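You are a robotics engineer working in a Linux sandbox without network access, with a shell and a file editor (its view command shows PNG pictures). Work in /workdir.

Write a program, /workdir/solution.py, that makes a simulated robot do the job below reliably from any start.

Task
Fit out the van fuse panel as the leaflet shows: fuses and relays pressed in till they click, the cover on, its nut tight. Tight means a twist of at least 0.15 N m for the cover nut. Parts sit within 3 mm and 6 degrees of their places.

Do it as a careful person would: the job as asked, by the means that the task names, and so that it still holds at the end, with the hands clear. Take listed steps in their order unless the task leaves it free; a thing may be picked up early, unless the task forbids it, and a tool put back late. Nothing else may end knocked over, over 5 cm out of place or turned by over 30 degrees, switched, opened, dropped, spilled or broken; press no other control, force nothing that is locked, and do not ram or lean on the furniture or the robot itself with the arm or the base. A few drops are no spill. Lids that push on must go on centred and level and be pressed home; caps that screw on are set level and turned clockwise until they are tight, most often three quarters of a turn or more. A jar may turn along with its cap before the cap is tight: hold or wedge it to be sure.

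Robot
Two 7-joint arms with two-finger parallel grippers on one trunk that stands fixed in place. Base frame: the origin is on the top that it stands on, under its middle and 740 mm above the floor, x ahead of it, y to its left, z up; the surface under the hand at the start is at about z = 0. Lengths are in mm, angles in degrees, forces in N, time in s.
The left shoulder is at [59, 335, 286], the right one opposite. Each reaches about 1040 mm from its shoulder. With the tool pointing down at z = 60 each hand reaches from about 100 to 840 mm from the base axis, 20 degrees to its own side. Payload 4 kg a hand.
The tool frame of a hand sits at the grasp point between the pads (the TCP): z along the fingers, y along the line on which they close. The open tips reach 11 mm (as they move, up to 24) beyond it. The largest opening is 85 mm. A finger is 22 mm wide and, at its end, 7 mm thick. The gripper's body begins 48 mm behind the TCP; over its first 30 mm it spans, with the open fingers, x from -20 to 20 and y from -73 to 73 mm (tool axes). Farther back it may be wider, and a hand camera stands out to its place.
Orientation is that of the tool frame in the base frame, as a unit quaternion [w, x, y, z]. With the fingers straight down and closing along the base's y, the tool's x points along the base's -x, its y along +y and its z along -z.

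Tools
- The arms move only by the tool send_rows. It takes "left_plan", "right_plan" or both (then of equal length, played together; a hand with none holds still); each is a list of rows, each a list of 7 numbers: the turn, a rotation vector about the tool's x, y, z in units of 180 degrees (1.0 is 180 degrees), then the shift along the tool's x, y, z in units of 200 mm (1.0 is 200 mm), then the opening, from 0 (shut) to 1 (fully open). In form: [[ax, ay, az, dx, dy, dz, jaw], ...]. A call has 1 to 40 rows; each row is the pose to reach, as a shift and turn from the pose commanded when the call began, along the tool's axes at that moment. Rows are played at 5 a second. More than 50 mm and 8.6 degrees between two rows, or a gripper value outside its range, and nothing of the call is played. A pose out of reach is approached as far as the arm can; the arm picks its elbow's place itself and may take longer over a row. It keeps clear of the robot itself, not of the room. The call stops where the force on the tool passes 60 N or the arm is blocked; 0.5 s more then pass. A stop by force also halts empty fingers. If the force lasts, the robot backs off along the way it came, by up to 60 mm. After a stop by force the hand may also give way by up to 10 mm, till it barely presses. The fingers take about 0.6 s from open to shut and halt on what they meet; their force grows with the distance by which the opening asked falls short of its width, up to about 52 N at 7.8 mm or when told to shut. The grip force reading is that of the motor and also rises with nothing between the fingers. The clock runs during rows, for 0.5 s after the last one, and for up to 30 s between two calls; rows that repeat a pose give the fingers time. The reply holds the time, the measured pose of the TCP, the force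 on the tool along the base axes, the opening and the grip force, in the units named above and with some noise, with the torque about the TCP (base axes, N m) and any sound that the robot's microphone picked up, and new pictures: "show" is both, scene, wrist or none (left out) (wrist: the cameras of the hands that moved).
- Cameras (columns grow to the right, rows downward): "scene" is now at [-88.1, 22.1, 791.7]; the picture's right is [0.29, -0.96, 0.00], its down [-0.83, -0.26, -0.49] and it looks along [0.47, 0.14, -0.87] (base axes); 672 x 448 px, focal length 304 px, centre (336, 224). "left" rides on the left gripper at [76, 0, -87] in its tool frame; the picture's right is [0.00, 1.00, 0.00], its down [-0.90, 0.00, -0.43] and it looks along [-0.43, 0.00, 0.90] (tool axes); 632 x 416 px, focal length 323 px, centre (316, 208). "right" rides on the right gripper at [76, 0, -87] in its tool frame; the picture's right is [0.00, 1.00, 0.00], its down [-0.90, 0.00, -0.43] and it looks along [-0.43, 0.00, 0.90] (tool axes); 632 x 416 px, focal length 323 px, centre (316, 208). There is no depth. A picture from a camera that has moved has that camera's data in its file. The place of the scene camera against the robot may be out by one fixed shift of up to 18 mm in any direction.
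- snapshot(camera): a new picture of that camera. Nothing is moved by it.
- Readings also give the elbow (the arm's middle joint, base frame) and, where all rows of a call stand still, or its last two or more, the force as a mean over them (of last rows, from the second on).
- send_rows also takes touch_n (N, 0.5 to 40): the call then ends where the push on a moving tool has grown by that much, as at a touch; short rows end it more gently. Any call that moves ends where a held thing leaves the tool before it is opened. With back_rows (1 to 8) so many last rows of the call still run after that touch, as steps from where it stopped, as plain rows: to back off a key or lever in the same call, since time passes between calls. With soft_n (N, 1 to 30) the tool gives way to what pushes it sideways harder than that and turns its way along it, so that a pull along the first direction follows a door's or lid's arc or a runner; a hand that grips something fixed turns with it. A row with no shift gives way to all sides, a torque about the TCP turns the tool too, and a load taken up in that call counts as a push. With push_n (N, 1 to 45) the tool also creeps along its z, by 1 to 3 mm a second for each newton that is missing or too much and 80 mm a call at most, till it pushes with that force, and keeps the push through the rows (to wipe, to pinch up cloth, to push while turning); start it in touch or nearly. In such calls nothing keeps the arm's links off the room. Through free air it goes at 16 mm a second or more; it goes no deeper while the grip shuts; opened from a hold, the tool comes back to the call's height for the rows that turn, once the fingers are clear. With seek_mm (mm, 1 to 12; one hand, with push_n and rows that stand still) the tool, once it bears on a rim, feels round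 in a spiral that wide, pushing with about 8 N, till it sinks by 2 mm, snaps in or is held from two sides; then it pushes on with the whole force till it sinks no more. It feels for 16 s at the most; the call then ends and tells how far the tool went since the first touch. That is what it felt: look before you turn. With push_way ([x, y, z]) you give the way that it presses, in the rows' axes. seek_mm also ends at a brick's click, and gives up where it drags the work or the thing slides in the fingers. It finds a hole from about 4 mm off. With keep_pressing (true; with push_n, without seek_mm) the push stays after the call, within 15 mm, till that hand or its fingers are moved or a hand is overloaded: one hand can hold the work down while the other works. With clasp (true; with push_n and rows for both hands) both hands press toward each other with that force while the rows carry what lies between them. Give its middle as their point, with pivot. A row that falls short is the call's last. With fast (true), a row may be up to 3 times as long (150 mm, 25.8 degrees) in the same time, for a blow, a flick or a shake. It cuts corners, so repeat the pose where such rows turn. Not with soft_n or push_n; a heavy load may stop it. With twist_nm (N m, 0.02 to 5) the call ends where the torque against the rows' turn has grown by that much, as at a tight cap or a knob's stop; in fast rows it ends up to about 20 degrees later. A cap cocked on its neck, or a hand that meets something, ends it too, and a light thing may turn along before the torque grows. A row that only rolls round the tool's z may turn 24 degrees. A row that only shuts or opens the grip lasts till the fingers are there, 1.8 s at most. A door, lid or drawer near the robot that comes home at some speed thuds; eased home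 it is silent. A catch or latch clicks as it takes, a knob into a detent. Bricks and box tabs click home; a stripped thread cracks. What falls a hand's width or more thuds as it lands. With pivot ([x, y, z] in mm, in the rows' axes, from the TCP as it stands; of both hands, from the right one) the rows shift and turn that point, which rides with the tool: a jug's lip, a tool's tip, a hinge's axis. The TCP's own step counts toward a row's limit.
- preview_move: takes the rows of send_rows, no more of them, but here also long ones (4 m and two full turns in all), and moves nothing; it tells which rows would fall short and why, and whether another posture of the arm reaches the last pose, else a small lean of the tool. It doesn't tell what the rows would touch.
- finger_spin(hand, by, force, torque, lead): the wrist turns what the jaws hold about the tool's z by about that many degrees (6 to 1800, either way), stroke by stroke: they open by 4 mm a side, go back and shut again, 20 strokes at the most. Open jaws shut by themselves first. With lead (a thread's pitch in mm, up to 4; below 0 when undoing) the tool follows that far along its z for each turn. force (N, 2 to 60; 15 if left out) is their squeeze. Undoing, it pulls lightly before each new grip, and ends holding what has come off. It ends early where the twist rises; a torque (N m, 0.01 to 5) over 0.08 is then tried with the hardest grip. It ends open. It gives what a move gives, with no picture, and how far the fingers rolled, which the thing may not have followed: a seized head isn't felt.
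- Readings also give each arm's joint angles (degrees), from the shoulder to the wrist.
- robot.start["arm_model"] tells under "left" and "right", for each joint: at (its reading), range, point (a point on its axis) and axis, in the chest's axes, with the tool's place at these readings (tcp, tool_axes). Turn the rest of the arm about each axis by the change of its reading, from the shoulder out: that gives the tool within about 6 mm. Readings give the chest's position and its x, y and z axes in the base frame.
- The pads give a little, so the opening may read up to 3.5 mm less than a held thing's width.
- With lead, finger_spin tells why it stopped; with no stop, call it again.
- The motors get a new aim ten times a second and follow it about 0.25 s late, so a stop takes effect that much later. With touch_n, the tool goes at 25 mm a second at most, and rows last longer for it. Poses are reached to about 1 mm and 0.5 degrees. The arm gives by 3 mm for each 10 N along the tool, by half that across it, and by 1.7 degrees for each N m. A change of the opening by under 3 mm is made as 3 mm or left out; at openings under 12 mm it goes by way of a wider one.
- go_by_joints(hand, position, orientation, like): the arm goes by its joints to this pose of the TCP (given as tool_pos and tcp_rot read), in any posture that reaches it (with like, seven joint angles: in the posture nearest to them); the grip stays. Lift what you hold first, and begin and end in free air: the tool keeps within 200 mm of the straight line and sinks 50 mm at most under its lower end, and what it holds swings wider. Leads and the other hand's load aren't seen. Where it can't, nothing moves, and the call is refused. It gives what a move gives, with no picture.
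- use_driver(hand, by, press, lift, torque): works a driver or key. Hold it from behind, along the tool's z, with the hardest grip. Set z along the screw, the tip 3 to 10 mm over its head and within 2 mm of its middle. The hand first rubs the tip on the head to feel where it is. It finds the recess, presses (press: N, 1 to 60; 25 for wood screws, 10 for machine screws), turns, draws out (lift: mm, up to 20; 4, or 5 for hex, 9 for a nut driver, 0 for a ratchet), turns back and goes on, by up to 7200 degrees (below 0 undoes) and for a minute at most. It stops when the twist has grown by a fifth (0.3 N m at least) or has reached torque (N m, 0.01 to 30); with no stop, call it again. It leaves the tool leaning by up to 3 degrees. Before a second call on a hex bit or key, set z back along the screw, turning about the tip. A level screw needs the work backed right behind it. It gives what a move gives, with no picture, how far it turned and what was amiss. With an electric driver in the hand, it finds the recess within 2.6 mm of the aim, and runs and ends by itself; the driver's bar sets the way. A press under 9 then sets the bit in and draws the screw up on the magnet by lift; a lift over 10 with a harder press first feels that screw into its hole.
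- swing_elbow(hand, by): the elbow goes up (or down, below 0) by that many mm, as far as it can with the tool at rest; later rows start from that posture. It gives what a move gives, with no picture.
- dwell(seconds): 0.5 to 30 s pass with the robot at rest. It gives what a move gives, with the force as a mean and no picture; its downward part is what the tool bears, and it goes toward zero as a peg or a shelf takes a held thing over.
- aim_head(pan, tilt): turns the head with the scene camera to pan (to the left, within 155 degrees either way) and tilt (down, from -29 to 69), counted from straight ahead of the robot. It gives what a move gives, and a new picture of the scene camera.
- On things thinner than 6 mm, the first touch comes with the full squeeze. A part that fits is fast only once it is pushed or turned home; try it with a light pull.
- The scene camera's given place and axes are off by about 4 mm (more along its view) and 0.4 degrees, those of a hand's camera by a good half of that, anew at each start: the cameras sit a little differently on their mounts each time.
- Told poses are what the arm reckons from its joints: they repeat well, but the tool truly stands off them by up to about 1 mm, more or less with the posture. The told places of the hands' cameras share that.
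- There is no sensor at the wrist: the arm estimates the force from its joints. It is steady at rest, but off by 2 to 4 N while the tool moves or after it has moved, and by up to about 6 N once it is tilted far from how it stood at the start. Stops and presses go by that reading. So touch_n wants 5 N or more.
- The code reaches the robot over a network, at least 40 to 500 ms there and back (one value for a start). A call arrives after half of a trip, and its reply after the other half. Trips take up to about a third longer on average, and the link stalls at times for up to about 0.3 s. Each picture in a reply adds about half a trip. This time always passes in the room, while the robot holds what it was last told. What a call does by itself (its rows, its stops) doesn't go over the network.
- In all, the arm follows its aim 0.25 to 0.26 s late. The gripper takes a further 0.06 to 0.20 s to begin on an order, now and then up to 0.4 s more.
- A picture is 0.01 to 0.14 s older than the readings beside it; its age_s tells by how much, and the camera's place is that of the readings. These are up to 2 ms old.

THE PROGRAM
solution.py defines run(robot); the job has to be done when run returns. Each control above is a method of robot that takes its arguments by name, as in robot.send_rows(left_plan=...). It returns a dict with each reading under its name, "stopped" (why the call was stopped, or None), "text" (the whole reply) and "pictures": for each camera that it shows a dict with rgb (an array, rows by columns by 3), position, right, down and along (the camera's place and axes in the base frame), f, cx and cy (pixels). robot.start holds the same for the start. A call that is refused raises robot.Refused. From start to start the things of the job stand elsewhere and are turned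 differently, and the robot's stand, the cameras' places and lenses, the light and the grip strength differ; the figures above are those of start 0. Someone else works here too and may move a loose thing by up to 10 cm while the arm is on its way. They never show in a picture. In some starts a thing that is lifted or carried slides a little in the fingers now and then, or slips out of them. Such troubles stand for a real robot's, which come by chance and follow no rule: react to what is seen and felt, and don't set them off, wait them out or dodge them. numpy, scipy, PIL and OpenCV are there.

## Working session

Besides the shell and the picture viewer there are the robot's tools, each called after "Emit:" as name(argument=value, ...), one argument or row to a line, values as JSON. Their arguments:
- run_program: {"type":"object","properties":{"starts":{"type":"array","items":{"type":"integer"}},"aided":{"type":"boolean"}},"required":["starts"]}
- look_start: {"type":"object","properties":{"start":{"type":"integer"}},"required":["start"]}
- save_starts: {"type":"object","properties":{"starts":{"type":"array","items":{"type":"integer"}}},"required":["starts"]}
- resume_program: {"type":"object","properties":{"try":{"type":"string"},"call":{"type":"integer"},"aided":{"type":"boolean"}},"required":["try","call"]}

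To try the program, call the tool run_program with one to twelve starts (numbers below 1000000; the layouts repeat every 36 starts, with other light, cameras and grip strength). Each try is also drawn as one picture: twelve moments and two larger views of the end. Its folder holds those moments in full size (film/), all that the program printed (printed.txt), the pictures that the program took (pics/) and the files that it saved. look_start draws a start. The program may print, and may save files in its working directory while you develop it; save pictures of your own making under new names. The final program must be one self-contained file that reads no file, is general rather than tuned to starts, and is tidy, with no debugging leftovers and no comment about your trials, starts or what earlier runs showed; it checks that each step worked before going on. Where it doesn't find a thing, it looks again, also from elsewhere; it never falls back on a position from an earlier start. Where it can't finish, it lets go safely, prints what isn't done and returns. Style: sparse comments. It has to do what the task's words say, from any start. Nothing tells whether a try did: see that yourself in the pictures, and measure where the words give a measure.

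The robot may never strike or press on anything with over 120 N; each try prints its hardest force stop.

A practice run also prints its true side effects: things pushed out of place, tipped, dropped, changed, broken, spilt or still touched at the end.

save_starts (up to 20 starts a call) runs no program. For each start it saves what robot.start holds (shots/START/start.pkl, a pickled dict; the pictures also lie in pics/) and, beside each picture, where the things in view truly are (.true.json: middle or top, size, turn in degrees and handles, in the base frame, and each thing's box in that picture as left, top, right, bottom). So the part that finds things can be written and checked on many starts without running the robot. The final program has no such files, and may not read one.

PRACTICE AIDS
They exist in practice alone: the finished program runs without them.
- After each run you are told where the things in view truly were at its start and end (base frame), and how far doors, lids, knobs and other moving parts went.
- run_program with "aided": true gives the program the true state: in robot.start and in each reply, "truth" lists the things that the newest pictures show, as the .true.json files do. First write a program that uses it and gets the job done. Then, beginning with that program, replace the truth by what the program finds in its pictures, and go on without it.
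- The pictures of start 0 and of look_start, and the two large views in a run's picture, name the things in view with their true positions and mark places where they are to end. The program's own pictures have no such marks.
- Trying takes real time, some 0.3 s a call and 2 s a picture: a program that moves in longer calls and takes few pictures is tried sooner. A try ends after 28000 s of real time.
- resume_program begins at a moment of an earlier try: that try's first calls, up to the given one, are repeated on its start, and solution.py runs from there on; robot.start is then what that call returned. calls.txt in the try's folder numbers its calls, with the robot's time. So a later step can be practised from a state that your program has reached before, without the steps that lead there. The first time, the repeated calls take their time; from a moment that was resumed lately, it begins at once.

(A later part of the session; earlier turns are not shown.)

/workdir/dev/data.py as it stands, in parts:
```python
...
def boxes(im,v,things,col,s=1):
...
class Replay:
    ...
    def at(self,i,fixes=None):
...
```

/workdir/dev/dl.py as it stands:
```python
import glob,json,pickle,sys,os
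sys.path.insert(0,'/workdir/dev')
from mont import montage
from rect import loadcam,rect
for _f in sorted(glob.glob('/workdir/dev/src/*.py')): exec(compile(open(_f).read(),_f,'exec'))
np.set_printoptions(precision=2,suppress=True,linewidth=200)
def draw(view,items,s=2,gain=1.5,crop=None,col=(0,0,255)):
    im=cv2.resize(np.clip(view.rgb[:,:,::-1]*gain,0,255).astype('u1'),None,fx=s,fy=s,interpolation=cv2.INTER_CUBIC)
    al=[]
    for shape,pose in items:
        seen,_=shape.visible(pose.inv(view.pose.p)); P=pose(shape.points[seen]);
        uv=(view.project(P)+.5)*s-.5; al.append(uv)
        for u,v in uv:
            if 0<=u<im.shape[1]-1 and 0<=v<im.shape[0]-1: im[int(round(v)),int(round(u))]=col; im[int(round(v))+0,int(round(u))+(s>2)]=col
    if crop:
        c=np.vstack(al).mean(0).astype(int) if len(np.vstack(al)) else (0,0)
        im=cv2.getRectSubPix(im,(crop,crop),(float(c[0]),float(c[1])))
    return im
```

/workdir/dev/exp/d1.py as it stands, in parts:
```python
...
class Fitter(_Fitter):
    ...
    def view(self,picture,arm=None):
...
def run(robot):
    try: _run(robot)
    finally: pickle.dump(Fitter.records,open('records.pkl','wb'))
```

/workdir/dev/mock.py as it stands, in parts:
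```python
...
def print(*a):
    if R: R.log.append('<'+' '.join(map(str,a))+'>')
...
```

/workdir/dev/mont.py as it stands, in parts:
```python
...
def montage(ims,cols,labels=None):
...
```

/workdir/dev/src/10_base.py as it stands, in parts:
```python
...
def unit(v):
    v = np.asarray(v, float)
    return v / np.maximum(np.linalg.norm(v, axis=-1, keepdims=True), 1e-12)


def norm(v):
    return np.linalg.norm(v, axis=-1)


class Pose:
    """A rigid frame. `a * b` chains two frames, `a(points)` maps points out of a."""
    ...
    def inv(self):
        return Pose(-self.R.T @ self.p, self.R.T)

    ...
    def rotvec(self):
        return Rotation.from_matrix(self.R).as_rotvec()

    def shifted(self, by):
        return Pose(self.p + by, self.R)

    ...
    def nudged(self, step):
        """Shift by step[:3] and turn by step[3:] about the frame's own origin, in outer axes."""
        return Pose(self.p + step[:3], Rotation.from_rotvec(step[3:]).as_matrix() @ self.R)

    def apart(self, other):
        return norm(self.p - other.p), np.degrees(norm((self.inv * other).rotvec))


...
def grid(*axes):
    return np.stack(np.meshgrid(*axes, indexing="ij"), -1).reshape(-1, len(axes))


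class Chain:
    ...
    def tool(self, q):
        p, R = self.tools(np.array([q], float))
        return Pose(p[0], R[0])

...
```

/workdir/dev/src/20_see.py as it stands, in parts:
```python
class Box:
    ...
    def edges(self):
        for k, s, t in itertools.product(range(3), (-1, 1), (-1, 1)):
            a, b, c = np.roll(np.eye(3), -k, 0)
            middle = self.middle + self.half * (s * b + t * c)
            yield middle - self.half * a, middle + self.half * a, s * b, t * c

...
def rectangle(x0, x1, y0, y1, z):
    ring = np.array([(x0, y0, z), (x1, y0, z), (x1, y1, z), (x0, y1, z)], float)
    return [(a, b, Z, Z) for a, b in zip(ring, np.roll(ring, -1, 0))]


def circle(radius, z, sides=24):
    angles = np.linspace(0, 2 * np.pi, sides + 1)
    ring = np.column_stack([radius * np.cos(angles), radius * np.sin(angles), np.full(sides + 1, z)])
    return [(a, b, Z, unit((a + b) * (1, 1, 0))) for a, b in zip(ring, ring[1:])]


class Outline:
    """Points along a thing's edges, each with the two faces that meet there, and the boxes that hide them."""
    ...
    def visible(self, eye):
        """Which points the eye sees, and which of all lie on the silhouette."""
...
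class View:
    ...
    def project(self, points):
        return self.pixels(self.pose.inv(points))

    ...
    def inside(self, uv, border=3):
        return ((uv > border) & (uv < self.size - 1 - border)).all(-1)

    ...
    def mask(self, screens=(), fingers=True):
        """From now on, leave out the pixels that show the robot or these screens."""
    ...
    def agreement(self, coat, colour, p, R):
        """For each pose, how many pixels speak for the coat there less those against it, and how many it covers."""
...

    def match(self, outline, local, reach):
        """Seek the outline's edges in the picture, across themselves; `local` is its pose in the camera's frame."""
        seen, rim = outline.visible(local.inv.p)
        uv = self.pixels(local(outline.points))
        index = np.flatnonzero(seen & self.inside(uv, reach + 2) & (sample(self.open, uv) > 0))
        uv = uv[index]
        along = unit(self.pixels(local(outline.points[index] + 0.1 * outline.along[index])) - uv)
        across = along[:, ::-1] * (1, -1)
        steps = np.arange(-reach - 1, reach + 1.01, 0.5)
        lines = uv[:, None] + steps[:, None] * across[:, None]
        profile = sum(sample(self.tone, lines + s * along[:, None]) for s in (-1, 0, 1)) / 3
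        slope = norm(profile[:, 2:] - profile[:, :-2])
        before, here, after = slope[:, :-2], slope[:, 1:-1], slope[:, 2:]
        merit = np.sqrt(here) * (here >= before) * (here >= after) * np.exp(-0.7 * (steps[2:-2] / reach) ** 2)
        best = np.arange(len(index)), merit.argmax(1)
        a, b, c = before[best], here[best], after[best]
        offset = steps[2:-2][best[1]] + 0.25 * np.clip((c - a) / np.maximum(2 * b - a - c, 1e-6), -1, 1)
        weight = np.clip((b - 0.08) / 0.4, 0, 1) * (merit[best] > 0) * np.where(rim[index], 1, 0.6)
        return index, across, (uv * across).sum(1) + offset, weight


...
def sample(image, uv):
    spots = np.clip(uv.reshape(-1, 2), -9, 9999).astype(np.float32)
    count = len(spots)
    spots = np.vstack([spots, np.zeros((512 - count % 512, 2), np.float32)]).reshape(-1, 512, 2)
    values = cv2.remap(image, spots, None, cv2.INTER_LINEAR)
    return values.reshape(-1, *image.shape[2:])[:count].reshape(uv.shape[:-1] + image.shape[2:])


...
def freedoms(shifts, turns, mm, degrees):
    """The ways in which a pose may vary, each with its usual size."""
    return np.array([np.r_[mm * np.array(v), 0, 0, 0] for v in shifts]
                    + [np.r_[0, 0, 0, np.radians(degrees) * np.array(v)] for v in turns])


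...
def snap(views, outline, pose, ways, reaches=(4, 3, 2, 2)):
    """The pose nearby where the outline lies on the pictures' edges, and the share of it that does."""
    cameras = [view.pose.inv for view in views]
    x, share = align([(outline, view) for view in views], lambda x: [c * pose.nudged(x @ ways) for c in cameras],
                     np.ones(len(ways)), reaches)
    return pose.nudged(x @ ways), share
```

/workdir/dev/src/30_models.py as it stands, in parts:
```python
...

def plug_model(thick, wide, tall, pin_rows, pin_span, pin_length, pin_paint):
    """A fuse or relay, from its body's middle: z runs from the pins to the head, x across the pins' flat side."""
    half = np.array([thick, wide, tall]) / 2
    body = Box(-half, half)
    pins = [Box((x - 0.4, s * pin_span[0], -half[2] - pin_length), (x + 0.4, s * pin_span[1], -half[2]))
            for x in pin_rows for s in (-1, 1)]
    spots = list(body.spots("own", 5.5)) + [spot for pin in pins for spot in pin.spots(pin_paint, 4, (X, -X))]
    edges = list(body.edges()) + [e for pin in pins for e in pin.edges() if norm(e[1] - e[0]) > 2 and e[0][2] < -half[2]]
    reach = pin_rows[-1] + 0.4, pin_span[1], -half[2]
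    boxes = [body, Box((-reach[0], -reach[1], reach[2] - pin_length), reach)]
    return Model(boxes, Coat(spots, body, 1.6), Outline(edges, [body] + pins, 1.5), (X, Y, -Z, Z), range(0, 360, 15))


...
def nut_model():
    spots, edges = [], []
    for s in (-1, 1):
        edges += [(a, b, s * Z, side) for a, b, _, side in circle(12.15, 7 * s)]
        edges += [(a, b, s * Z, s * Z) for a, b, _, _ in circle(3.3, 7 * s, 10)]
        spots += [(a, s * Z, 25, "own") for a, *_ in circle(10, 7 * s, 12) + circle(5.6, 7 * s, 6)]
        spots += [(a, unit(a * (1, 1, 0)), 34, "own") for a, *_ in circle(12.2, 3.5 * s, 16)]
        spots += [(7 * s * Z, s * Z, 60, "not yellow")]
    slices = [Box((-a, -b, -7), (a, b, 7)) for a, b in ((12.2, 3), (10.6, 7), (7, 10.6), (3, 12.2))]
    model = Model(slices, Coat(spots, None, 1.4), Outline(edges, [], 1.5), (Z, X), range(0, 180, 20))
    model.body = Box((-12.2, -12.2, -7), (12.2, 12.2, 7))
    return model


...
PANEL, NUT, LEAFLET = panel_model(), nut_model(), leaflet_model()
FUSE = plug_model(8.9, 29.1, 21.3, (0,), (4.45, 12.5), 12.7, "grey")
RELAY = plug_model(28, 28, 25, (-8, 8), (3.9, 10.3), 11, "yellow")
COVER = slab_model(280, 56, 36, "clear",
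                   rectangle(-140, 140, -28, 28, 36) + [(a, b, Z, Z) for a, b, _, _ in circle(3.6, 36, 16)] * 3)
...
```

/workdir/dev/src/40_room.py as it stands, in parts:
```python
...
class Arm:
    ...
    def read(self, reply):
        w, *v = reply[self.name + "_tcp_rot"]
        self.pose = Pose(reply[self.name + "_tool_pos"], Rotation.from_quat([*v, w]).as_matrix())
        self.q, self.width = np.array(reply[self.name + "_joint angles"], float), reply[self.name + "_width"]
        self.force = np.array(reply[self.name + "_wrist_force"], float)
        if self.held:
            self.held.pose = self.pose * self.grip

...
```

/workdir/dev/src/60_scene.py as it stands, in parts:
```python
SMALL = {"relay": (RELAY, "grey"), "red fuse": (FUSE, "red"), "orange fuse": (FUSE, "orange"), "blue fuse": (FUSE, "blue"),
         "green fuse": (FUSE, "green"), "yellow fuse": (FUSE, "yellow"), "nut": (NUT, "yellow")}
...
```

View /workdir/view/a.png

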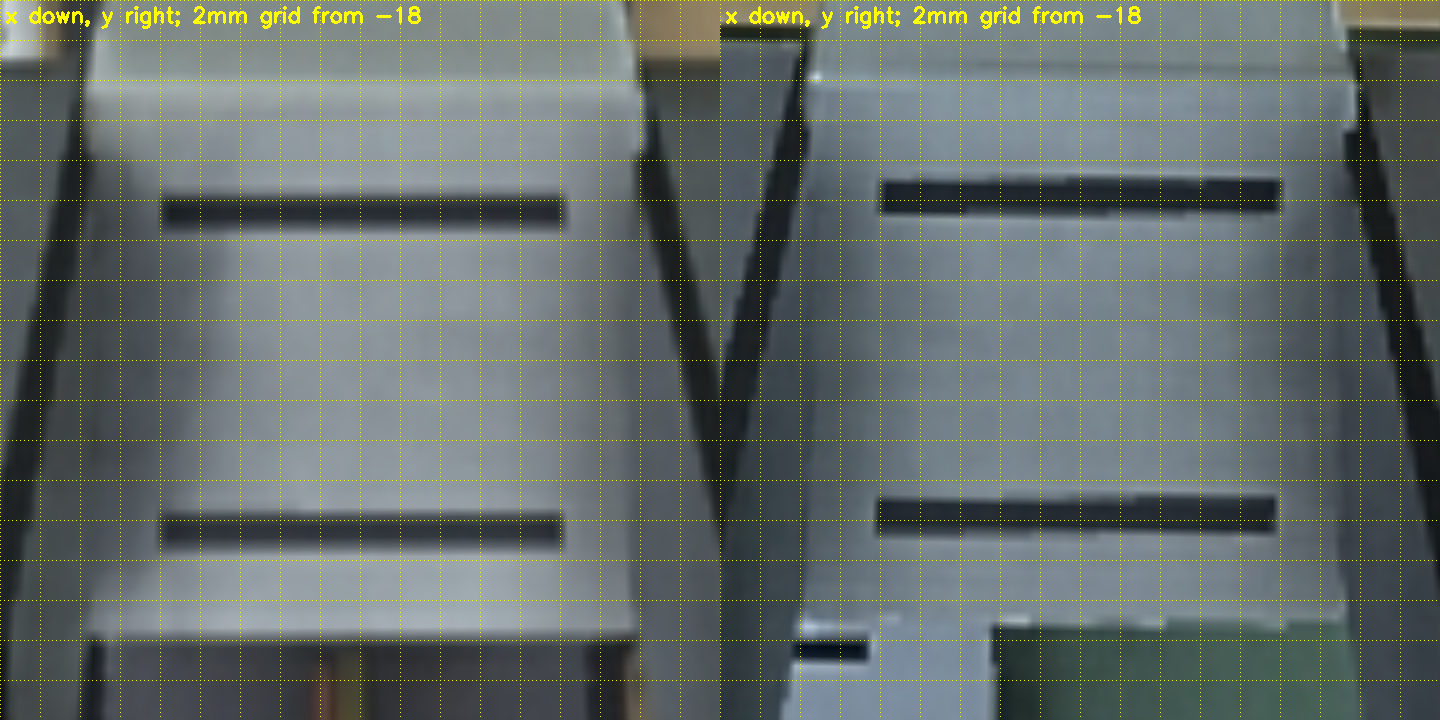

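```bash
cd /workdir/dev; export OMP_NUM_THREADS=1 OPENBLAS_NUM_THREADS=1; python3 - <<'EOF'
p='src/30_models.py'; s=open(p).read()
s=s.replace('''def plug_model(thick, wide, tall, pin_rows, pin_span, pin_length, pin_paint):''','''def plug_model(thick, wide, tall, pin_rows, pin_span, pin_length, pin_paint, marks=()):''')
s=s.replace('''    reach = pin_rows[-1] + 0.4''','''    edges += [edge for x in marks for edge in rectangle(x - 0.8, x + 0.8, -10, 10, half[2] + 0.1)]
    reach = pin_rows[-1] + 0.4''')
s=s.replace('''11, "yellow")''','''11, "yellow", (-8, 8))''')
open(p,'w').write(s)
p='src/20_see.py'; s=open(p).read()
s=s.replace('''    def match(self, outline, local, reach):''','''    @functools.cached_property
    def creases(self):
        """How near each pixel is to an edge; eight maps, one below the other, for the ways in which it may run."""
        gx, gy = (cv2.Sobel(self.tone, cv2.CV_32F, k, 1 - k) / 8 for k in (1, 0))
        steepest, maps = np.sqrt((gx ** 2 + gy ** 2).sum(2)), []
        for angle in np.arange(8) * np.pi / 8:
            across = np.array([-np.sin(angle), np.cos(angle)], np.float32)
            slope = norm(gx * across[0] + gy * across[1])
            beside = [cv2.warpAffine(slope, np.c_[np.eye(2), s * across], tuple(self.size)) for s in (-1, 1)]
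            crest = (slope >= np.maximum(*beside)) * (slope > 0.85 * steepest) * np.clip((slope - 0.06) / 0.2, 0, 1)
            crest = crest.astype(np.float32)
            maps.append(np.maximum.reduce([cv2.dilate(crest, np.ones((k, k))) * (1.2 - 0.2 * k) for k in (1, 3, 5)]))
        return np.vstack(maps)

    def trace(self, outline, pose, shifts):
        """For each shift of the pose, the share of the outline that lies near edges."""
        seen = outline.visible(pose.inv(self.pose.p))[0]
        points = pose(outline.points[seen])
        along = self.project(points + outline.along[seen] @ pose.R.T) - self.project(points)
        way = np.round(np.arctan2(along[:, 1], along[:, 0]) * 8 / np.pi) % 8
        uv = self.project(points + shifts[:, None])
        return (sample(self.creases, uv + np.outer(way, (0, self.size[1]))) * self.inside(uv)).mean(1)

    def match(self, outline, local, reach):''')
open(p,'w').write(s)
EOF
cat > c13.py <<'EOF'
from data import *
import time
def gauge(view,thing,prior):
    outline=thing.model.outline; across,closing,along=view.tool.R.T
    view.mask(fingers=False)
    ways=np.vstack([freedoms((across,along),(closing,),1,1.5),freedoms((closing,),(across,along),0.5,0.5)])
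    colour=SMALL[thing.name][1]
    shifts=grid(*[np.arange(-9,9.1,0.75)]*2)@(across,along)
    starts=[]
    for a in np.arange(-36,37,3):
        pose=prior.nudged(np.r_[0,0,0,np.radians(a)*closing])
        sc=view.trace(outline,pose,shifts)-0.004*norm(shifts)-0.002*abs(a)
        starts.append((sc.max(),pose.shifted(shifts[sc.argmax()])))
    fits=[]
    for start in [prior]+[p for _,p in sorted(starts,key=lambda s:-s[0])[:5]]:
        pose,share=snap([view],outline,start,ways,(3,2,2))
        far,ang=pose.apart(prior)
        votes,area=view.agreement(thing.model.coat,colour,pose.p[None],pose.R[None])
        fits.append((view.trace(outline,pose,np.zeros((1,3)))[0]+0.1*votes[0]/area[0]-0.004*far-0.002*ang,pose,share,votes[0]/area[0]))
    return max(fits,key=lambda f:f[0])
R=Replay(sys.argv[1]); rng=np.random.default_rng(0)
for i,r in enumerate(R.rec):
    if r['arm'] and r['stack'][1] in('hand_over','insert'):
        v=R.at(i); a=v.arm; t=a.held
        if t.model is COVER: continue
        t0=time.time(); nom=t.pose; out=[]
        for k in range(5):
            st=np.zeros(6) if k==0 else rng.normal(size=3)@freedoms(v.tool.R.T[[0,2]],v.tool.R.T[[1]],3,10)
            m,p,sh,fit=gauge(v,t,nom.nudged(st))
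            d=(p.p-nom.p)@v.tool.R; out.append(f"({d[0]:4.1f} {d[1]:4.1f} {d[2]:4.1f} {np.degrees(Pose(R=p.R@nom.R.T).rotvec@v.tool.R[:,1]):5.1f} s{sh:.2f})")
        print(i,t.name[:6],r['stack'][1][:4],f'w{a.width:.0f} m{m:.2f} f{fit:.2f}',*out,f'{(time.time()-t0)/5:.1f}s')
EOF
python3 c13.py 019
```

```text
13 yellow hand w34 m0.81 f0.78 (-1.4 -0.6  2.9  -0.2 s0.90) (-0.4 -0.6  1.3   0.7 s0.86) (-0.5 -0.6  1.5   0.6 s0.85) (-2.8 -0.6  5.0  -1.4 s0.85) (-0.8 -0.6  2.0   0.4 s0.90) 0.2s
17 yellow inse w29 m0.74 f0.34 (-3.2  0.1  5.0   1.0 s0.89) (-3.4  0.1  5.4   1.1 s0.88) (-3.1  0.2  4.9   1.0 s0.89) (-3.8  0.1  5.9   1.6 s0.88) (-4.0  0.1  6.1   1.9 s0.89) 0.2s
19 green  hand w34 m0.70 f-0.12 (-3.1  0.1  3.0  -1.3 s0.76) (-3.3  0.1  3.4  -1.8 s0.79) (-4.0  0.0  4.5  -1.9 s0.81) (-3.7  0.1  4.0  -2.2 s0.78) (-2.9  0.1  2.8  -0.8 s0.76) 0.3s
23 green  inse w29 m0.73 f0.63 (-0.1 -0.1  0.3  -0.9 s0.73) ( 0.2 -0.1 -0.1  -1.3 s0.72) (-0.8 -0.2  1.2  -0.5 s0.73) (-1.3 -0.3  1.8  -0.2 s0.68) (-4.5 -0.6  6.8   0.9 s0.80) 0.2s
37 yellow hand w29 m0.63 f-0.21 (-2.4 -0.7  3.6   1.3 s0.82) (-2.0 -0.7  3.1   1.8 s0.83) (-1.4 -0.6  2.4   2.2 s0.85) (-3.0 -0.6  4.4   0.4 s0.78) (-3.1 -0.6  4.5  -0.3 s0.73) 0.2s
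41 yellow inse w9 m0.66 f-0.21 (-2.0  0.1  3.1   0.2 s0.72) (-1.9  0.2  3.0   2.1 s0.77) (-2.1  0.1  3.2   0.7 s0.77) (-2.7  0.2  3.9   0.7 s0.72) (-2.0  0.1  3.1   1.2 s0.78) 0.2s
43 orange hand w34 m0.75 f0.07 (-2.2 -0.8  2.4  -0.4 s0.84) (-2.8 -0.8  3.2  -1.0 s0.90) (-2.3 -0.8  2.5  -0.3 s0.83) (-3.2 -0.8  3.9  -2.0 s0.92) (-3.2 -0.8  3.8  -2.2 s0.93) 0.2s
47 orange inse w29 m0.73 f0.42 ( 0.0 -0.4  0.7  -1.4 s0.83) (-2.5  0.1  4.6  -0.1 s0.84) (-1.4 -0.4  2.8  -0.9 s0.86) (-1.5 -0.4  3.1  -0.8 s0.82) (-1.3 -0.4  2.8  -1.1 s0.86) 0.2s
49 red fu hand w34 m0.79 f0.83 (-2.9  0.2  3.7   1.0 s0.81) (-2.5  0.2  2.8  -0.7 s0.77) (-3.1  0.2  4.0   1.1 s0.81) (-2.2  0.2  2.3   0.2 s0.77) (-2.9  0.2  3.8   1.1 s0.81) 0.3s
53 red fu inse w29 m0.76 f0.91 (-1.6 -0.7  9.1 -24.5 s0.89) (-0.5 -0.1  0.9  -0.2 s0.75) (-0.6 -0.7  7.6 -25.1 s0.89) ( 0.3  0.0 -0.2  -0.6 s0.70) (-2.1 -0.6 10.0 -24.3 s0.89) 0.2s
55 blue f hand w34 m0.76 f0.78 (-2.5 -0.6  3.3  -1.8 s0.79) (-3.2 -0.7  4.4  -2.1 s0.81) (-2.3 -0.6  2.9  -1.1 s0.81) (-2.8 -0.6  3.8  -2.0 s0.80) (-2.3 -0.6  2.9  -0.2 s0.79) 0.2s
59 blue f inse w29 m0.80 f0.59 (-4.5  0.1  5.7   1.1 s0.90) (-4.1  0.1  5.0   0.5 s0.89) (-4.4  0.1  5.5   1.0 s0.90) (-5.4  0.2  6.9   1.6 s0.91) (-4.7  0.1  6.0   1.3 s0.91) 0.2s
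61 relay hand w36 m0.74 f0.67 ( 0.2 -0.6  0.9  -0.8 s0.76) ( 0.4 -0.6  0.4  -0.9 s0.70) (-0.2 -0.5  1.4  -0.9 s0.78) ( 0.1 -0.6  1.1  -0.7 s0.76) (-0.4 -0.5  1.7  -0.8 s0.73) 0.3s
65 relay inse w28 m0.80 f0.80 (-0.5 -0.2  0.4  -0.1 s0.76) (-0.8 -0.1  0.9   0.1 s0.78) (-0.7 -0.1  0.7   0.1 s0.78) (-0.5 -0.1  0.4  -0.1 s0.77) (-0.6 -0.1  0.5  -0.0 s0.78) 0.3s
66 relay inse w28 m0.78 f0.78 (-1.2 -0.2  0.5  -2.8 s0.76) (-1.4 -0.1  0.7  -2.9 s0.78) (-1.5 -0.1  0.8  -3.6 s0.80) (-1.3 -0.1  0.6  -3.2 s0.79) (-1.5 -0.1  0.8  -3.1 s0.79) 0.3s
88 relay hand w36 m0.78 f0.74 (-0.7  0.2  0.7  -0.2 s0.84) (-0.9  0.2  1.0  -0.1 s0.86) (-1.1  0.2  1.3  -0.1 s0.86) (-1.1  0.2  1.4  -0.3 s0.86) (-0.9  0.2  1.0  -0.2 s0.86) 0.3s
92 relay inse w28 m0.79 f0.84 (-1.3 -0.5  1.9  -0.6 s0.84) (-1.3 -0.5  1.9  -0.6 s0.85) (-1.4 -0.5  2.1  -0.6 s0.84) (-1.0 -0.5  1.5  -0.5 s0.85) (-1.1 -0.5  1.6  -0.6 s0.85) 0.3s
101 nut inse w25 m0.76 f0.80 (-3.4  0.0  3.8  -2.3 s0.81) (-4.9 -0.0  5.3  -3.9 s0.78) (-3.6  0.0  4.1  -1.7 s0.80) (-3.8  0.0  4.3  -2.0 s0.76) (-4.0  0.0  4.4  -2.7 s0.78) 0.2s
```

```bash
cd /workdir/dev; export OMP_NUM_THREADS=1 OPENBLAS_NUM_THREADS=1; cat > c11.py <<'EOF'
from data import *
R=Replay(sys.argv[1])
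ims=[];lab=[]
for i in eval(sys.argv[2]):
    v=R.at(i); a=[a for a in R.D.arms if a.held][0]; t=a.held
    ims.append(draw(v,[(t.model.outline,t.pose)],s=5,gain=1.6,crop=600,col=(255,0,255))); lab.append(f"{i}")
cv2.imwrite('/workdir/view/a.png',montage(ims,3,lab))
EOF
python3 c11.py 019 17,19,59,101,41,53
```

```text
(no output)
```

View /workdir/view/a.png

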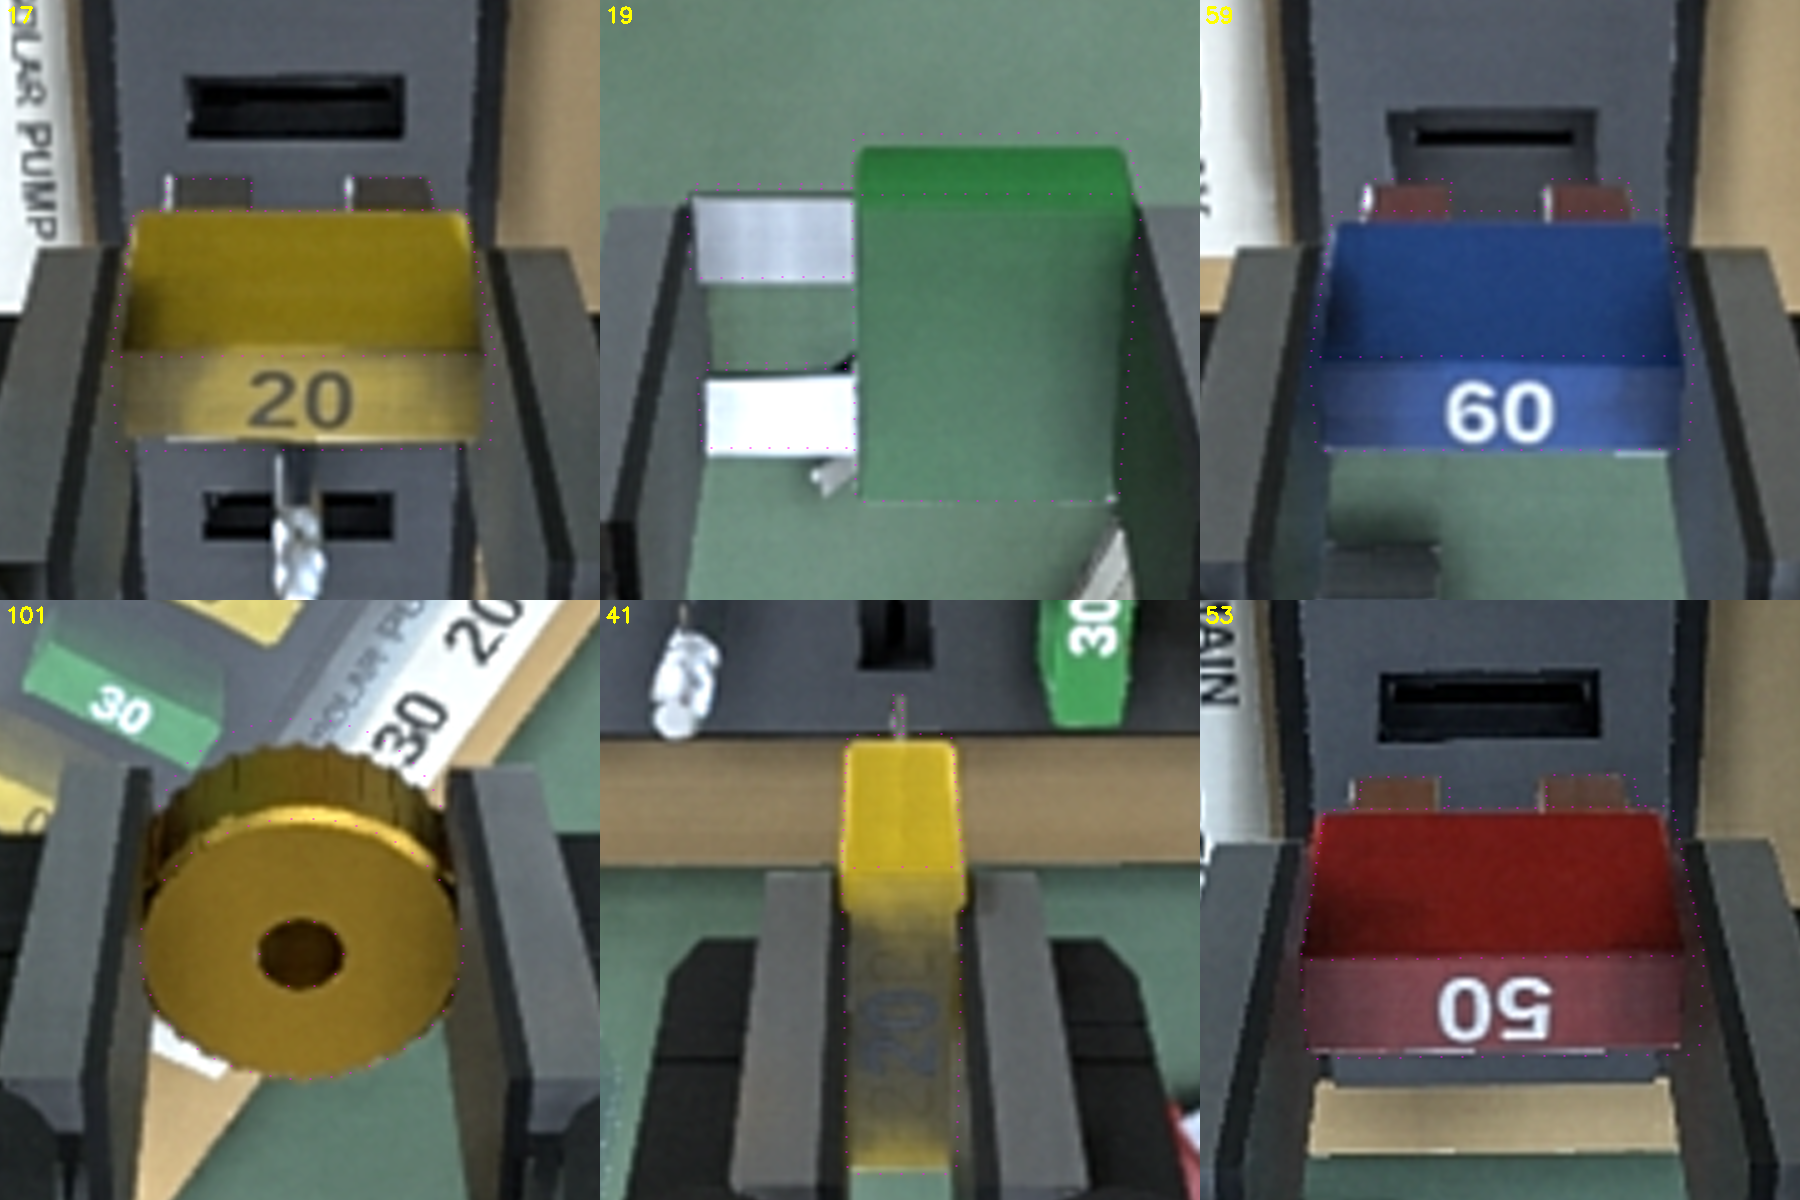

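```bash
cd /workdir/dev; export OMP_NUM_THREADS=1 OPENBLAS_NUM_THREADS=1; python3 - <<'EOF'
p='src/30_models.py'; s=open(p).read()
s=s.replace('''    edges = list(body.edges()) + [e for pin in pins for e in pin.edges() if norm(e[1] - e[0]) > 2 and e[0][2] < -half[2]]
''','''    rounded = Box(bevel - half, half - bevel)
    edges = list(rounded.edges()) + [e for pin in pins for e in pin.edges() if norm(e[1] - e[0]) > 2 and e[0][2] < -half[2]]
''').replace('Outline(edges, [body] + pins, 1.5)','Outline(edges, [rounded] + pins, 1.5)').replace('def plug_model(thick, wide, tall, pin_rows','def plug_model(thick, wide, tall, bevel, pin_rows')
s=s.replace('plug_model(8.9, 29.1, 21.3, (0,)','plug_model(8.9, 29.1, 21.3, 0.45, (0,)').replace('plug_model(28, 28, 25, (-8','plug_model(28, 28, 25, 0.2, (-8')
s=s.replace('in circle(12.15, 7 * s)]','in circle(11.75, 6.6 * s)]')
open(p,'w').write(s)
EOF
python3 c13.py 019
```

```text
13 yellow hand w34 m0.77 f0.73 ( 1.6 -0.7 -1.7  -0.6 s0.80) ( 0.1 -0.8  0.6  -1.7 s0.80) ( 1.9 -0.7 -2.2  -0.3 s0.81) ( 0.4 -0.8  0.2  -1.3 s0.82) ( 2.0 -0.7 -2.4  -0.3 s0.79) 0.2s
17 yellow inse w29 m0.71 f0.77 ( 0.7 -0.1  6.2 -23.5 s0.81) ( 0.6 -0.1  6.1 -21.9 s0.81) ( 2.3  0.2  3.5 -23.3 s0.76) ( 0.5 -0.1  6.3 -22.4 s0.83) ( 1.0 -0.0  5.6 -23.1 s0.78) 0.2s
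19 green  hand w34 m0.68 f-0.13 ( 0.2 -0.2 -1.1   1.1 s0.76) (-0.1 -0.2 -0.7   0.2 s0.74) ( 0.4 -0.2 -1.4   1.0 s0.74) (-0.5 -0.2 -0.2  -0.3 s0.71) ( 1.1 -0.2 -2.5   2.5 s0.69) 0.2s
23 green  inse w29 m0.68 f0.60 ( 0.2 -0.4 -0.2  -0.4 s0.71) ( 2.4 -0.1 -3.3  -2.0 s0.76) ( 2.7 -0.0 -3.6  -2.2 s0.76) ( 1.6 -0.2 -2.1  -1.4 s0.73) ( 1.9 -0.2 -2.5  -1.7 s0.76) 0.2s
37 yellow hand w29 m0.66 f-0.25 ( 0.0 -0.7  0.0   0.4 s0.97) (-0.2 -0.7  0.3   0.3 s0.91) ( 0.1 -0.7 -0.0   0.5 s0.97) ( 1.4 -0.5 -1.7   1.4 s0.80) ( 2.5 -0.3 -3.3   2.3 s0.76) 0.2s
41 yellow inse w9 m0.62 f-0.22 (-0.2 -0.1  0.1   0.7 s0.77) ( 3.9 -0.0 -4.3  31.9 s0.75) (-0.2 -0.1  0.1   0.7 s0.74) ( 1.0 -0.1 -1.8   0.9 s0.78) ( 0.8 -0.1 -1.1   1.6 s0.77) 0.2s
43 orange hand w34 m0.72 f0.06 ( 0.3 -0.5 -1.0  -0.5 s0.80) ( 0.8 -0.5 -1.8   0.0 s0.81) ( 0.3 -0.5 -1.1  -0.4 s0.80) ( 0.1 -0.6 -0.8  -1.1 s0.79) ( 0.6 -0.5 -1.5   0.2 s0.80) 0.2s
47 orange inse w29 m0.67 f0.40 (-0.4  0.0  1.8  -0.5 s0.76) ( 0.3  0.1  0.8  -0.7 s0.78) ( 2.3 -0.5 -2.3  -1.4 s0.84) ( 1.4 -0.1  5.5 -22.7 s0.82) (-0.8 -0.0  2.4   0.0 s0.76) 0.2s
49 red fu hand w34 m0.78 f0.79 (-0.5 -0.1  0.5  -0.5 s0.74) ( 0.5 -0.1 -1.1   1.6 s0.80) ( 0.3 -0.1 -0.8   1.0 s0.80) ( 0.9 -0.1 -1.7   2.2 s0.74) (-0.6 -0.1  0.5  -0.1 s0.73) 0.2s
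53 red fu inse w29 m0.82 f0.67 (-0.1 -0.6  0.3  -0.4 s0.90) (-0.3 -0.6  0.7  -0.3 s0.90) (-0.1 -0.6  0.4  -0.2 s0.90) ( 1.3 -0.2 -1.7  -1.0 s0.76) (-0.3 -0.6  0.7  -0.3 s0.92) 0.2s
55 blue f hand w34 m0.74 f0.74 ( 0.3 -0.9 -0.4  -0.1 s0.75) (-1.0 -0.6  1.6  -2.6 s0.64) (-0.1 -0.9 -0.2   1.2 s0.80) (-1.3 -0.6  1.4   0.1 s0.59) ( 0.6 -0.9 -0.9   0.0 s0.77) 0.2s
59 blue f inse w29 m0.82 f0.56 (-0.9 -0.0  0.5   0.0 s0.90) (-1.2 -0.0  1.0   0.1 s0.90) (-0.3 -0.1 -0.4  -0.3 s0.88) (-1.2 -0.0  0.9  -0.0 s0.90) (-1.1 -0.0  0.7   0.2 s0.91) 0.2s
61 relay hand w36 m0.75 f0.66 ( 0.9 -0.6 -0.1  -0.7 s0.76) ( 0.7 -0.6  0.1  -0.8 s0.77) ( 1.1 -0.6 -0.5  -0.8 s0.76) ( 0.6 -0.6  0.3  -0.7 s0.77) ( 0.9 -0.6 -0.1  -0.7 s0.77) 0.3s
65 relay inse w28 m0.81 f0.80 ( 0.1 -0.1 -0.2   0.4 s0.78) ( 0.2 -0.1 -0.4   0.4 s0.77) (-0.2 -0.1  0.2   0.3 s0.78) ( 0.1 -0.1 -0.3   0.4 s0.79) ( 0.0 -0.1 -0.2   0.4 s0.78) 0.3s
66 relay inse w28 m0.80 f0.77 (-0.5 -0.1 -0.5  -3.1 s0.79) (-0.3 -0.1 -0.9  -3.5 s0.81) (-0.5 -0.1 -0.5  -3.0 s0.80) (-0.4 -0.1 -0.7  -3.2 s0.80) (-0.2 -0.1 -0.9  -3.2 s0.81) 0.3s
88 relay hand w36 m0.77 f0.73 (-0.0  0.1 -0.3  -0.2 s0.82) ( 0.0  0.1 -0.3  -0.2 s0.82) ( 0.0  0.1 -0.3  -0.1 s0.84) ( 0.0  0.1 -0.4  -0.2 s0.82) (-0.0  0.1 -0.2  -0.1 s0.83) 0.3s
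92 relay inse w28 m0.81 f0.84 (-0.2 -0.5  0.4  -0.4 s0.86) (-0.2 -0.5  0.4  -0.5 s0.85) (-0.3 -0.5  0.6  -0.4 s0.86) (-0.4 -0.5  0.6  -0.4 s0.86) (-0.3 -0.5  0.5  -0.5 s0.86) 0.3s
101 nut inse w25 m0.76 f0.67 (-1.2 -0.0  0.6  -2.6 s0.81) (-0.5 -0.0 -0.1  -1.5 s0.80) (-1.6 -0.0  0.9  -3.6 s0.82) (-1.8 -0.1  1.4  -2.4 s0.80) (-1.9 -0.1  1.5  -3.2 s0.80) 0.2s
```

```bash
cd /workdir/dev; export OMP_NUM_THREADS=1 OPENBLAS_NUM_THREADS=1; python3 - <<'EOF'
p='src/20_see.py'; s=open(p).read()
s=s.replace('''        """For each shift of the pose, the share of the outline that lies near edges."""''','''        """For each shift of the pose, the share of the outline near edges; what runs along the picture's rows counts most."""''')
s=s.replace('''        return (sample(self.creases, uv + np.outer(way, (0, self.size[1]))) * self.inside(uv)).mean(1)''','''        weight = 0.15 + unit(along)[:, 0] ** 2
        return (sample(self.creases, uv + np.outer(way, (0, self.size[1]))) * self.inside(uv)) @ weight / weight.sum()''')
open(p,'w').write(s)
EOF
cat > c13.py <<'EOF'
from data import *
import time
def gauge(view,thing,prior,km=0.008,ka=0.004):
    outline=thing.model.outline; across,closing,along=view.tool.R.T
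    view.mask(fingers=False)
    sight=unit(prior.p-view.pose.p); lateral=np.cross(closing,sight)
    ways=np.vstack([freedoms((lateral,),(closing,),1.5,2),freedoms((closing,sight),(across,along),0.4,0.4)])
    shifts=grid(np.arange(-9,9.1,0.4),np.arange(-6,6.1,1.5))@(lateral,sight)
    starts=[]
    for a in np.arange(-36,37,2):
        pose=prior.nudged(np.r_[0,0,0,np.radians(a)*closing])
        sc=view.trace(outline,pose,shifts)-km*norm(shifts)-ka*abs(a)
        starts.append((sc.max(),pose.shifted(shifts[sc.argmax()])))
    sc,pose=max(starts,key=lambda s:s[0])
    pose,share=snap([view],outline,pose,ways,(2,2))
    return sc,pose,view.trace(outline,prior,shifts[norm(shifts)<0.9]).max()
R=Replay(sys.argv[1]); rng=np.random.default_rng(0)
for i,r in enumerate(R.rec):
    if r['arm'] and r['stack'][1] in('hand_over','insert'):
        v=R.at(i); a=v.arm; t=a.held
        if t.model is COVER: continue
        t0=time.time(); nom=t.pose; out=[]
        for k in range(6):
            st=np.zeros(6) if k==0 else rng.normal(size=3)@freedoms(v.tool.R.T[[0,2]],v.tool.R.T[[1]],3,10)
            m,p,m0=gauge(v,t,nom.nudged(st))
            d=(p.p-nom.p)@v.tool.R; out.append(f"({d[0]:4.1f} {d[2]:4.1f} {np.degrees(Pose(R=p.R@nom.R.T).rotvec@v.tool.R[:,1]):5.1f} {m:.2f}/{m0:.2f})")
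        print(f'{i:3d}',t.name[:3],r['stack'][1][:3],f'w{a.width:2.0f}',*out,f'{(time.time()-t0)/6:.1f}s')
EOF
python3 c13.py 019
```

```text
 13 yel han w34 ( 0.4  0.1  -1.4 0.65/0.64) ( 0.7 -0.4  -1.2 0.65/0.36) ( 2.0 -2.3  -0.3 0.67/0.46) ( 0.1  0.4  -1.2 0.61/0.31) ( 0.0  0.7  -1.5 0.64/0.33) ( 1.7 -1.8  -0.5 0.60/0.31) 0.2s
 17 yel ins w29 ( 1.0 -1.1   0.1 0.69/0.68) ( 0.0  0.1   0.7 0.64/0.25) ( 0.7 -0.8   0.3 0.65/0.19) ( 2.4 -3.1  -0.8 0.66/0.37) ( 3.5 -4.6  -1.5 0.65/0.31) (-0.2  0.6   0.4 0.65/0.33) 0.1s
 19 gre han w34 (-1.2  0.8  -1.3 0.74/0.74) (-1.2  0.7  -0.6 0.71/0.12) (-0.1 -0.6  -0.1 0.70/0.12) (-1.0  0.3  -0.2 0.66/0.38) ( 0.3 -1.3   0.6 0.62/0.27) (-1.2  0.5   0.0 0.68/0.17) 0.2s
 23 gre ins w29 ( 0.1 -0.0  -0.4 0.68/0.68) (-3.9  2.6  34.0 0.63/0.49) ( 2.4 -3.2  -2.0 0.62/0.45) ( 1.5 -1.9  -1.4 0.62/0.37) ( 1.7 -2.2  -1.6 0.63/0.31) ( 2.5 -3.3  -2.1 0.67/0.49) 0.1s
 37 yel han w29 ( 1.8 -2.4   1.7 0.71/0.70) ( 3.9 -5.1   3.3 0.60/0.30) ( 0.8 -1.0   1.0 0.69/0.57) ( 2.3 -3.0   2.1 0.68/0.34) ( 1.1 -1.4   1.2 0.63/0.16) ( 2.0 -2.6   1.9 0.64/0.37) 0.1s
 41 yel ins w 9 (-0.1 -0.1   1.6 0.77/0.69) ( 1.4 -1.7   2.1 0.69/0.28) ( 0.6 -0.9   1.9 0.71/0.37) (-0.2  0.1   1.2 0.70/0.33) (-0.5  0.5   1.2 0.72/0.41) ( 1.9 -3.6  14.2 0.67/0.47) 0.1s
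 43 ora han w34 (-1.2  1.0  -2.3 0.68/0.68) (-3.0  3.2  -4.3 0.68/0.27) (-1.3  1.3  -2.0 0.67/0.44) (-0.1 -0.5  -1.3 0.68/0.47) (-1.5  1.6  -2.2 0.64/0.43) ( 0.3 -1.0  -0.5 0.66/0.37) 0.2s
 47 ora ins w29 ( 3.9 -4.7  -2.2 0.72/0.72) ( 1.0 -0.3  -1.0 0.66/0.49) ( 0.2  0.9  -0.7 0.65/0.18) ( 0.7  0.1  -0.9 0.72/0.59) ( 3.1 -3.5  -1.8 0.69/0.32) ( 0.9 -0.1  -0.9 0.67/0.38) 0.2s
 49 red han w34 (-0.1 -0.1  -0.7 0.74/0.74) ( 1.1 -1.9   2.4 0.70/0.19) ( 0.3 -0.6   0.1 0.68/0.15) (-0.3  0.0   0.4 0.68/0.14) ( 1.0 -1.8   2.3 0.72/0.19) ( 0.1 -0.3  -0.2 0.70/0.16) 0.2s
 53 red ins w29 (-0.7  1.3  -0.2 0.77/0.76) ( 0.8 -0.9  -0.8 0.68/0.30) (-0.5  1.1  -0.3 0.72/0.33) ( 0.0  0.2  -0.4 0.73/0.40) ( 0.4  5.9 -22.5 0.73/0.22) ( 1.1 -1.4  -0.9 0.73/0.45) 0.2s
 55 blu han w34 ( 0.8 -1.3   2.0 0.66/0.64) ( 1.3 -1.8   1.3 0.60/0.58) ( 2.9 -4.2   4.2 0.59/0.39) ( 2.1 -3.1   3.3 0.61/0.47) ( 0.3 -0.4  -0.1 0.60/0.22) ( 3.1 -4.6   4.6 0.61/0.26) 0.2s
 59 blu ins w29 (-0.4 -0.2  -0.3 0.78/0.79) ( 2.2  2.0 -23.0 0.73/0.20) (-1.1  0.7  -0.1 0.70/0.24) ( 0.1 -0.9  -0.4 0.77/0.26) ( 3.2  0.5 -23.3 0.73/0.42) ( 0.7 -1.9  -0.7 0.71/0.68) 0.2s
 61 rel han w36 ( 1.3 -0.7  -0.8 0.68/0.67) ( 0.8 -0.1  -0.8 0.62/0.24) ( 1.6 -1.3  -0.9 0.66/0.22) ( 0.7  0.2  -0.8 0.68/0.52) ( 0.9 -0.2  -0.8 0.59/0.27) ( 0.8 -0.0  -0.8 0.67/0.21) 0.3s
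 65 rel ins w28 ( 0.1 -0.2   0.6 0.83/0.83) ( 0.0 -0.2   0.4 0.72/0.27) (-0.3  0.3   0.3 0.74/0.45) ( 0.5 -0.9  -0.1 0.74/0.23) (-0.1  0.0   0.5 0.79/0.55) ( 0.2 -0.3   0.4 0.75/0.22) 0.3s
 66 rel ins w28 (-0.6 -0.4  -2.9 0.70/0.62) (-0.3 -0.8  -3.4 0.64/0.26) (-0.6 -0.4  -3.0 0.67/0.41) (-0.6 -0.3  -3.0 0.68/0.48) (-0.3 -0.8  -3.2 0.57/0.15) (-0.4 -0.6  -3.3 0.71/0.63) 0.3s
 88 rel han w36 (-0.1 -0.1  -0.3 0.74/0.74) (-0.3  0.2  -0.3 0.67/0.31) (-0.0 -0.2  -0.3 0.65/0.40) ( 0.1 -0.4  -0.2 0.62/0.41) ( 0.2 -0.6  -0.3 0.63/0.32) ( 0.4 -0.9  -0.4 0.60/0.28) 0.3s
 92 rel ins w28 (-0.1  0.2  -0.5 0.78/0.78) (-0.6  1.0  -0.3 0.67/0.44) (-1.0  1.5  -0.2 0.69/0.43) (-0.4  0.7  -0.4 0.71/0.25) (-0.5  0.8  -0.4 0.76/0.17) (-0.2  0.4  -0.5 0.72/0.41) 0.3s
101 nut ins w25 (-1.3  0.8  -2.2 0.69/0.64) (-2.3  1.8  -3.8 0.67/0.56) (-4.1  4.0  -5.1 0.72/0.17) (-2.2  1.8  -3.4 0.70/0.21) (-3.6  3.4  -4.5 0.73/0.26) (-2.4  1.9  -3.8 0.68/0.36) 0.1s
```

```bash
cd /workdir/dev; export OMP_NUM_THREADS=1 OPENBLAS_NUM_THREADS=1; cat > c14.py <<'EOF'
from data import *
R=Replay(sys.argv[1])
ims=[];lab=[]
for i in eval('np.r_['+sys.argv[2]+']'):
    if i>=len(R.rec): break
    v=R.at(i); im=np.clip(v.rgb[:,:,::-1]*1.3,0,255).astype('u1').copy()
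    if len(sys.argv)>4: boxes(im,v,R.D.things,(255,0,255))
    ims.append(im); lab.append(f"{i} n{v.n} {R.rec[i]['stack'][1]}")
cv2.imwrite('/workdir/view/a.png',montage(ims,int(sys.argv[3]),lab))
EOF
python3 c14.py 019 6:13,93,94,98,99,68 3
```

```text
(no output)
```

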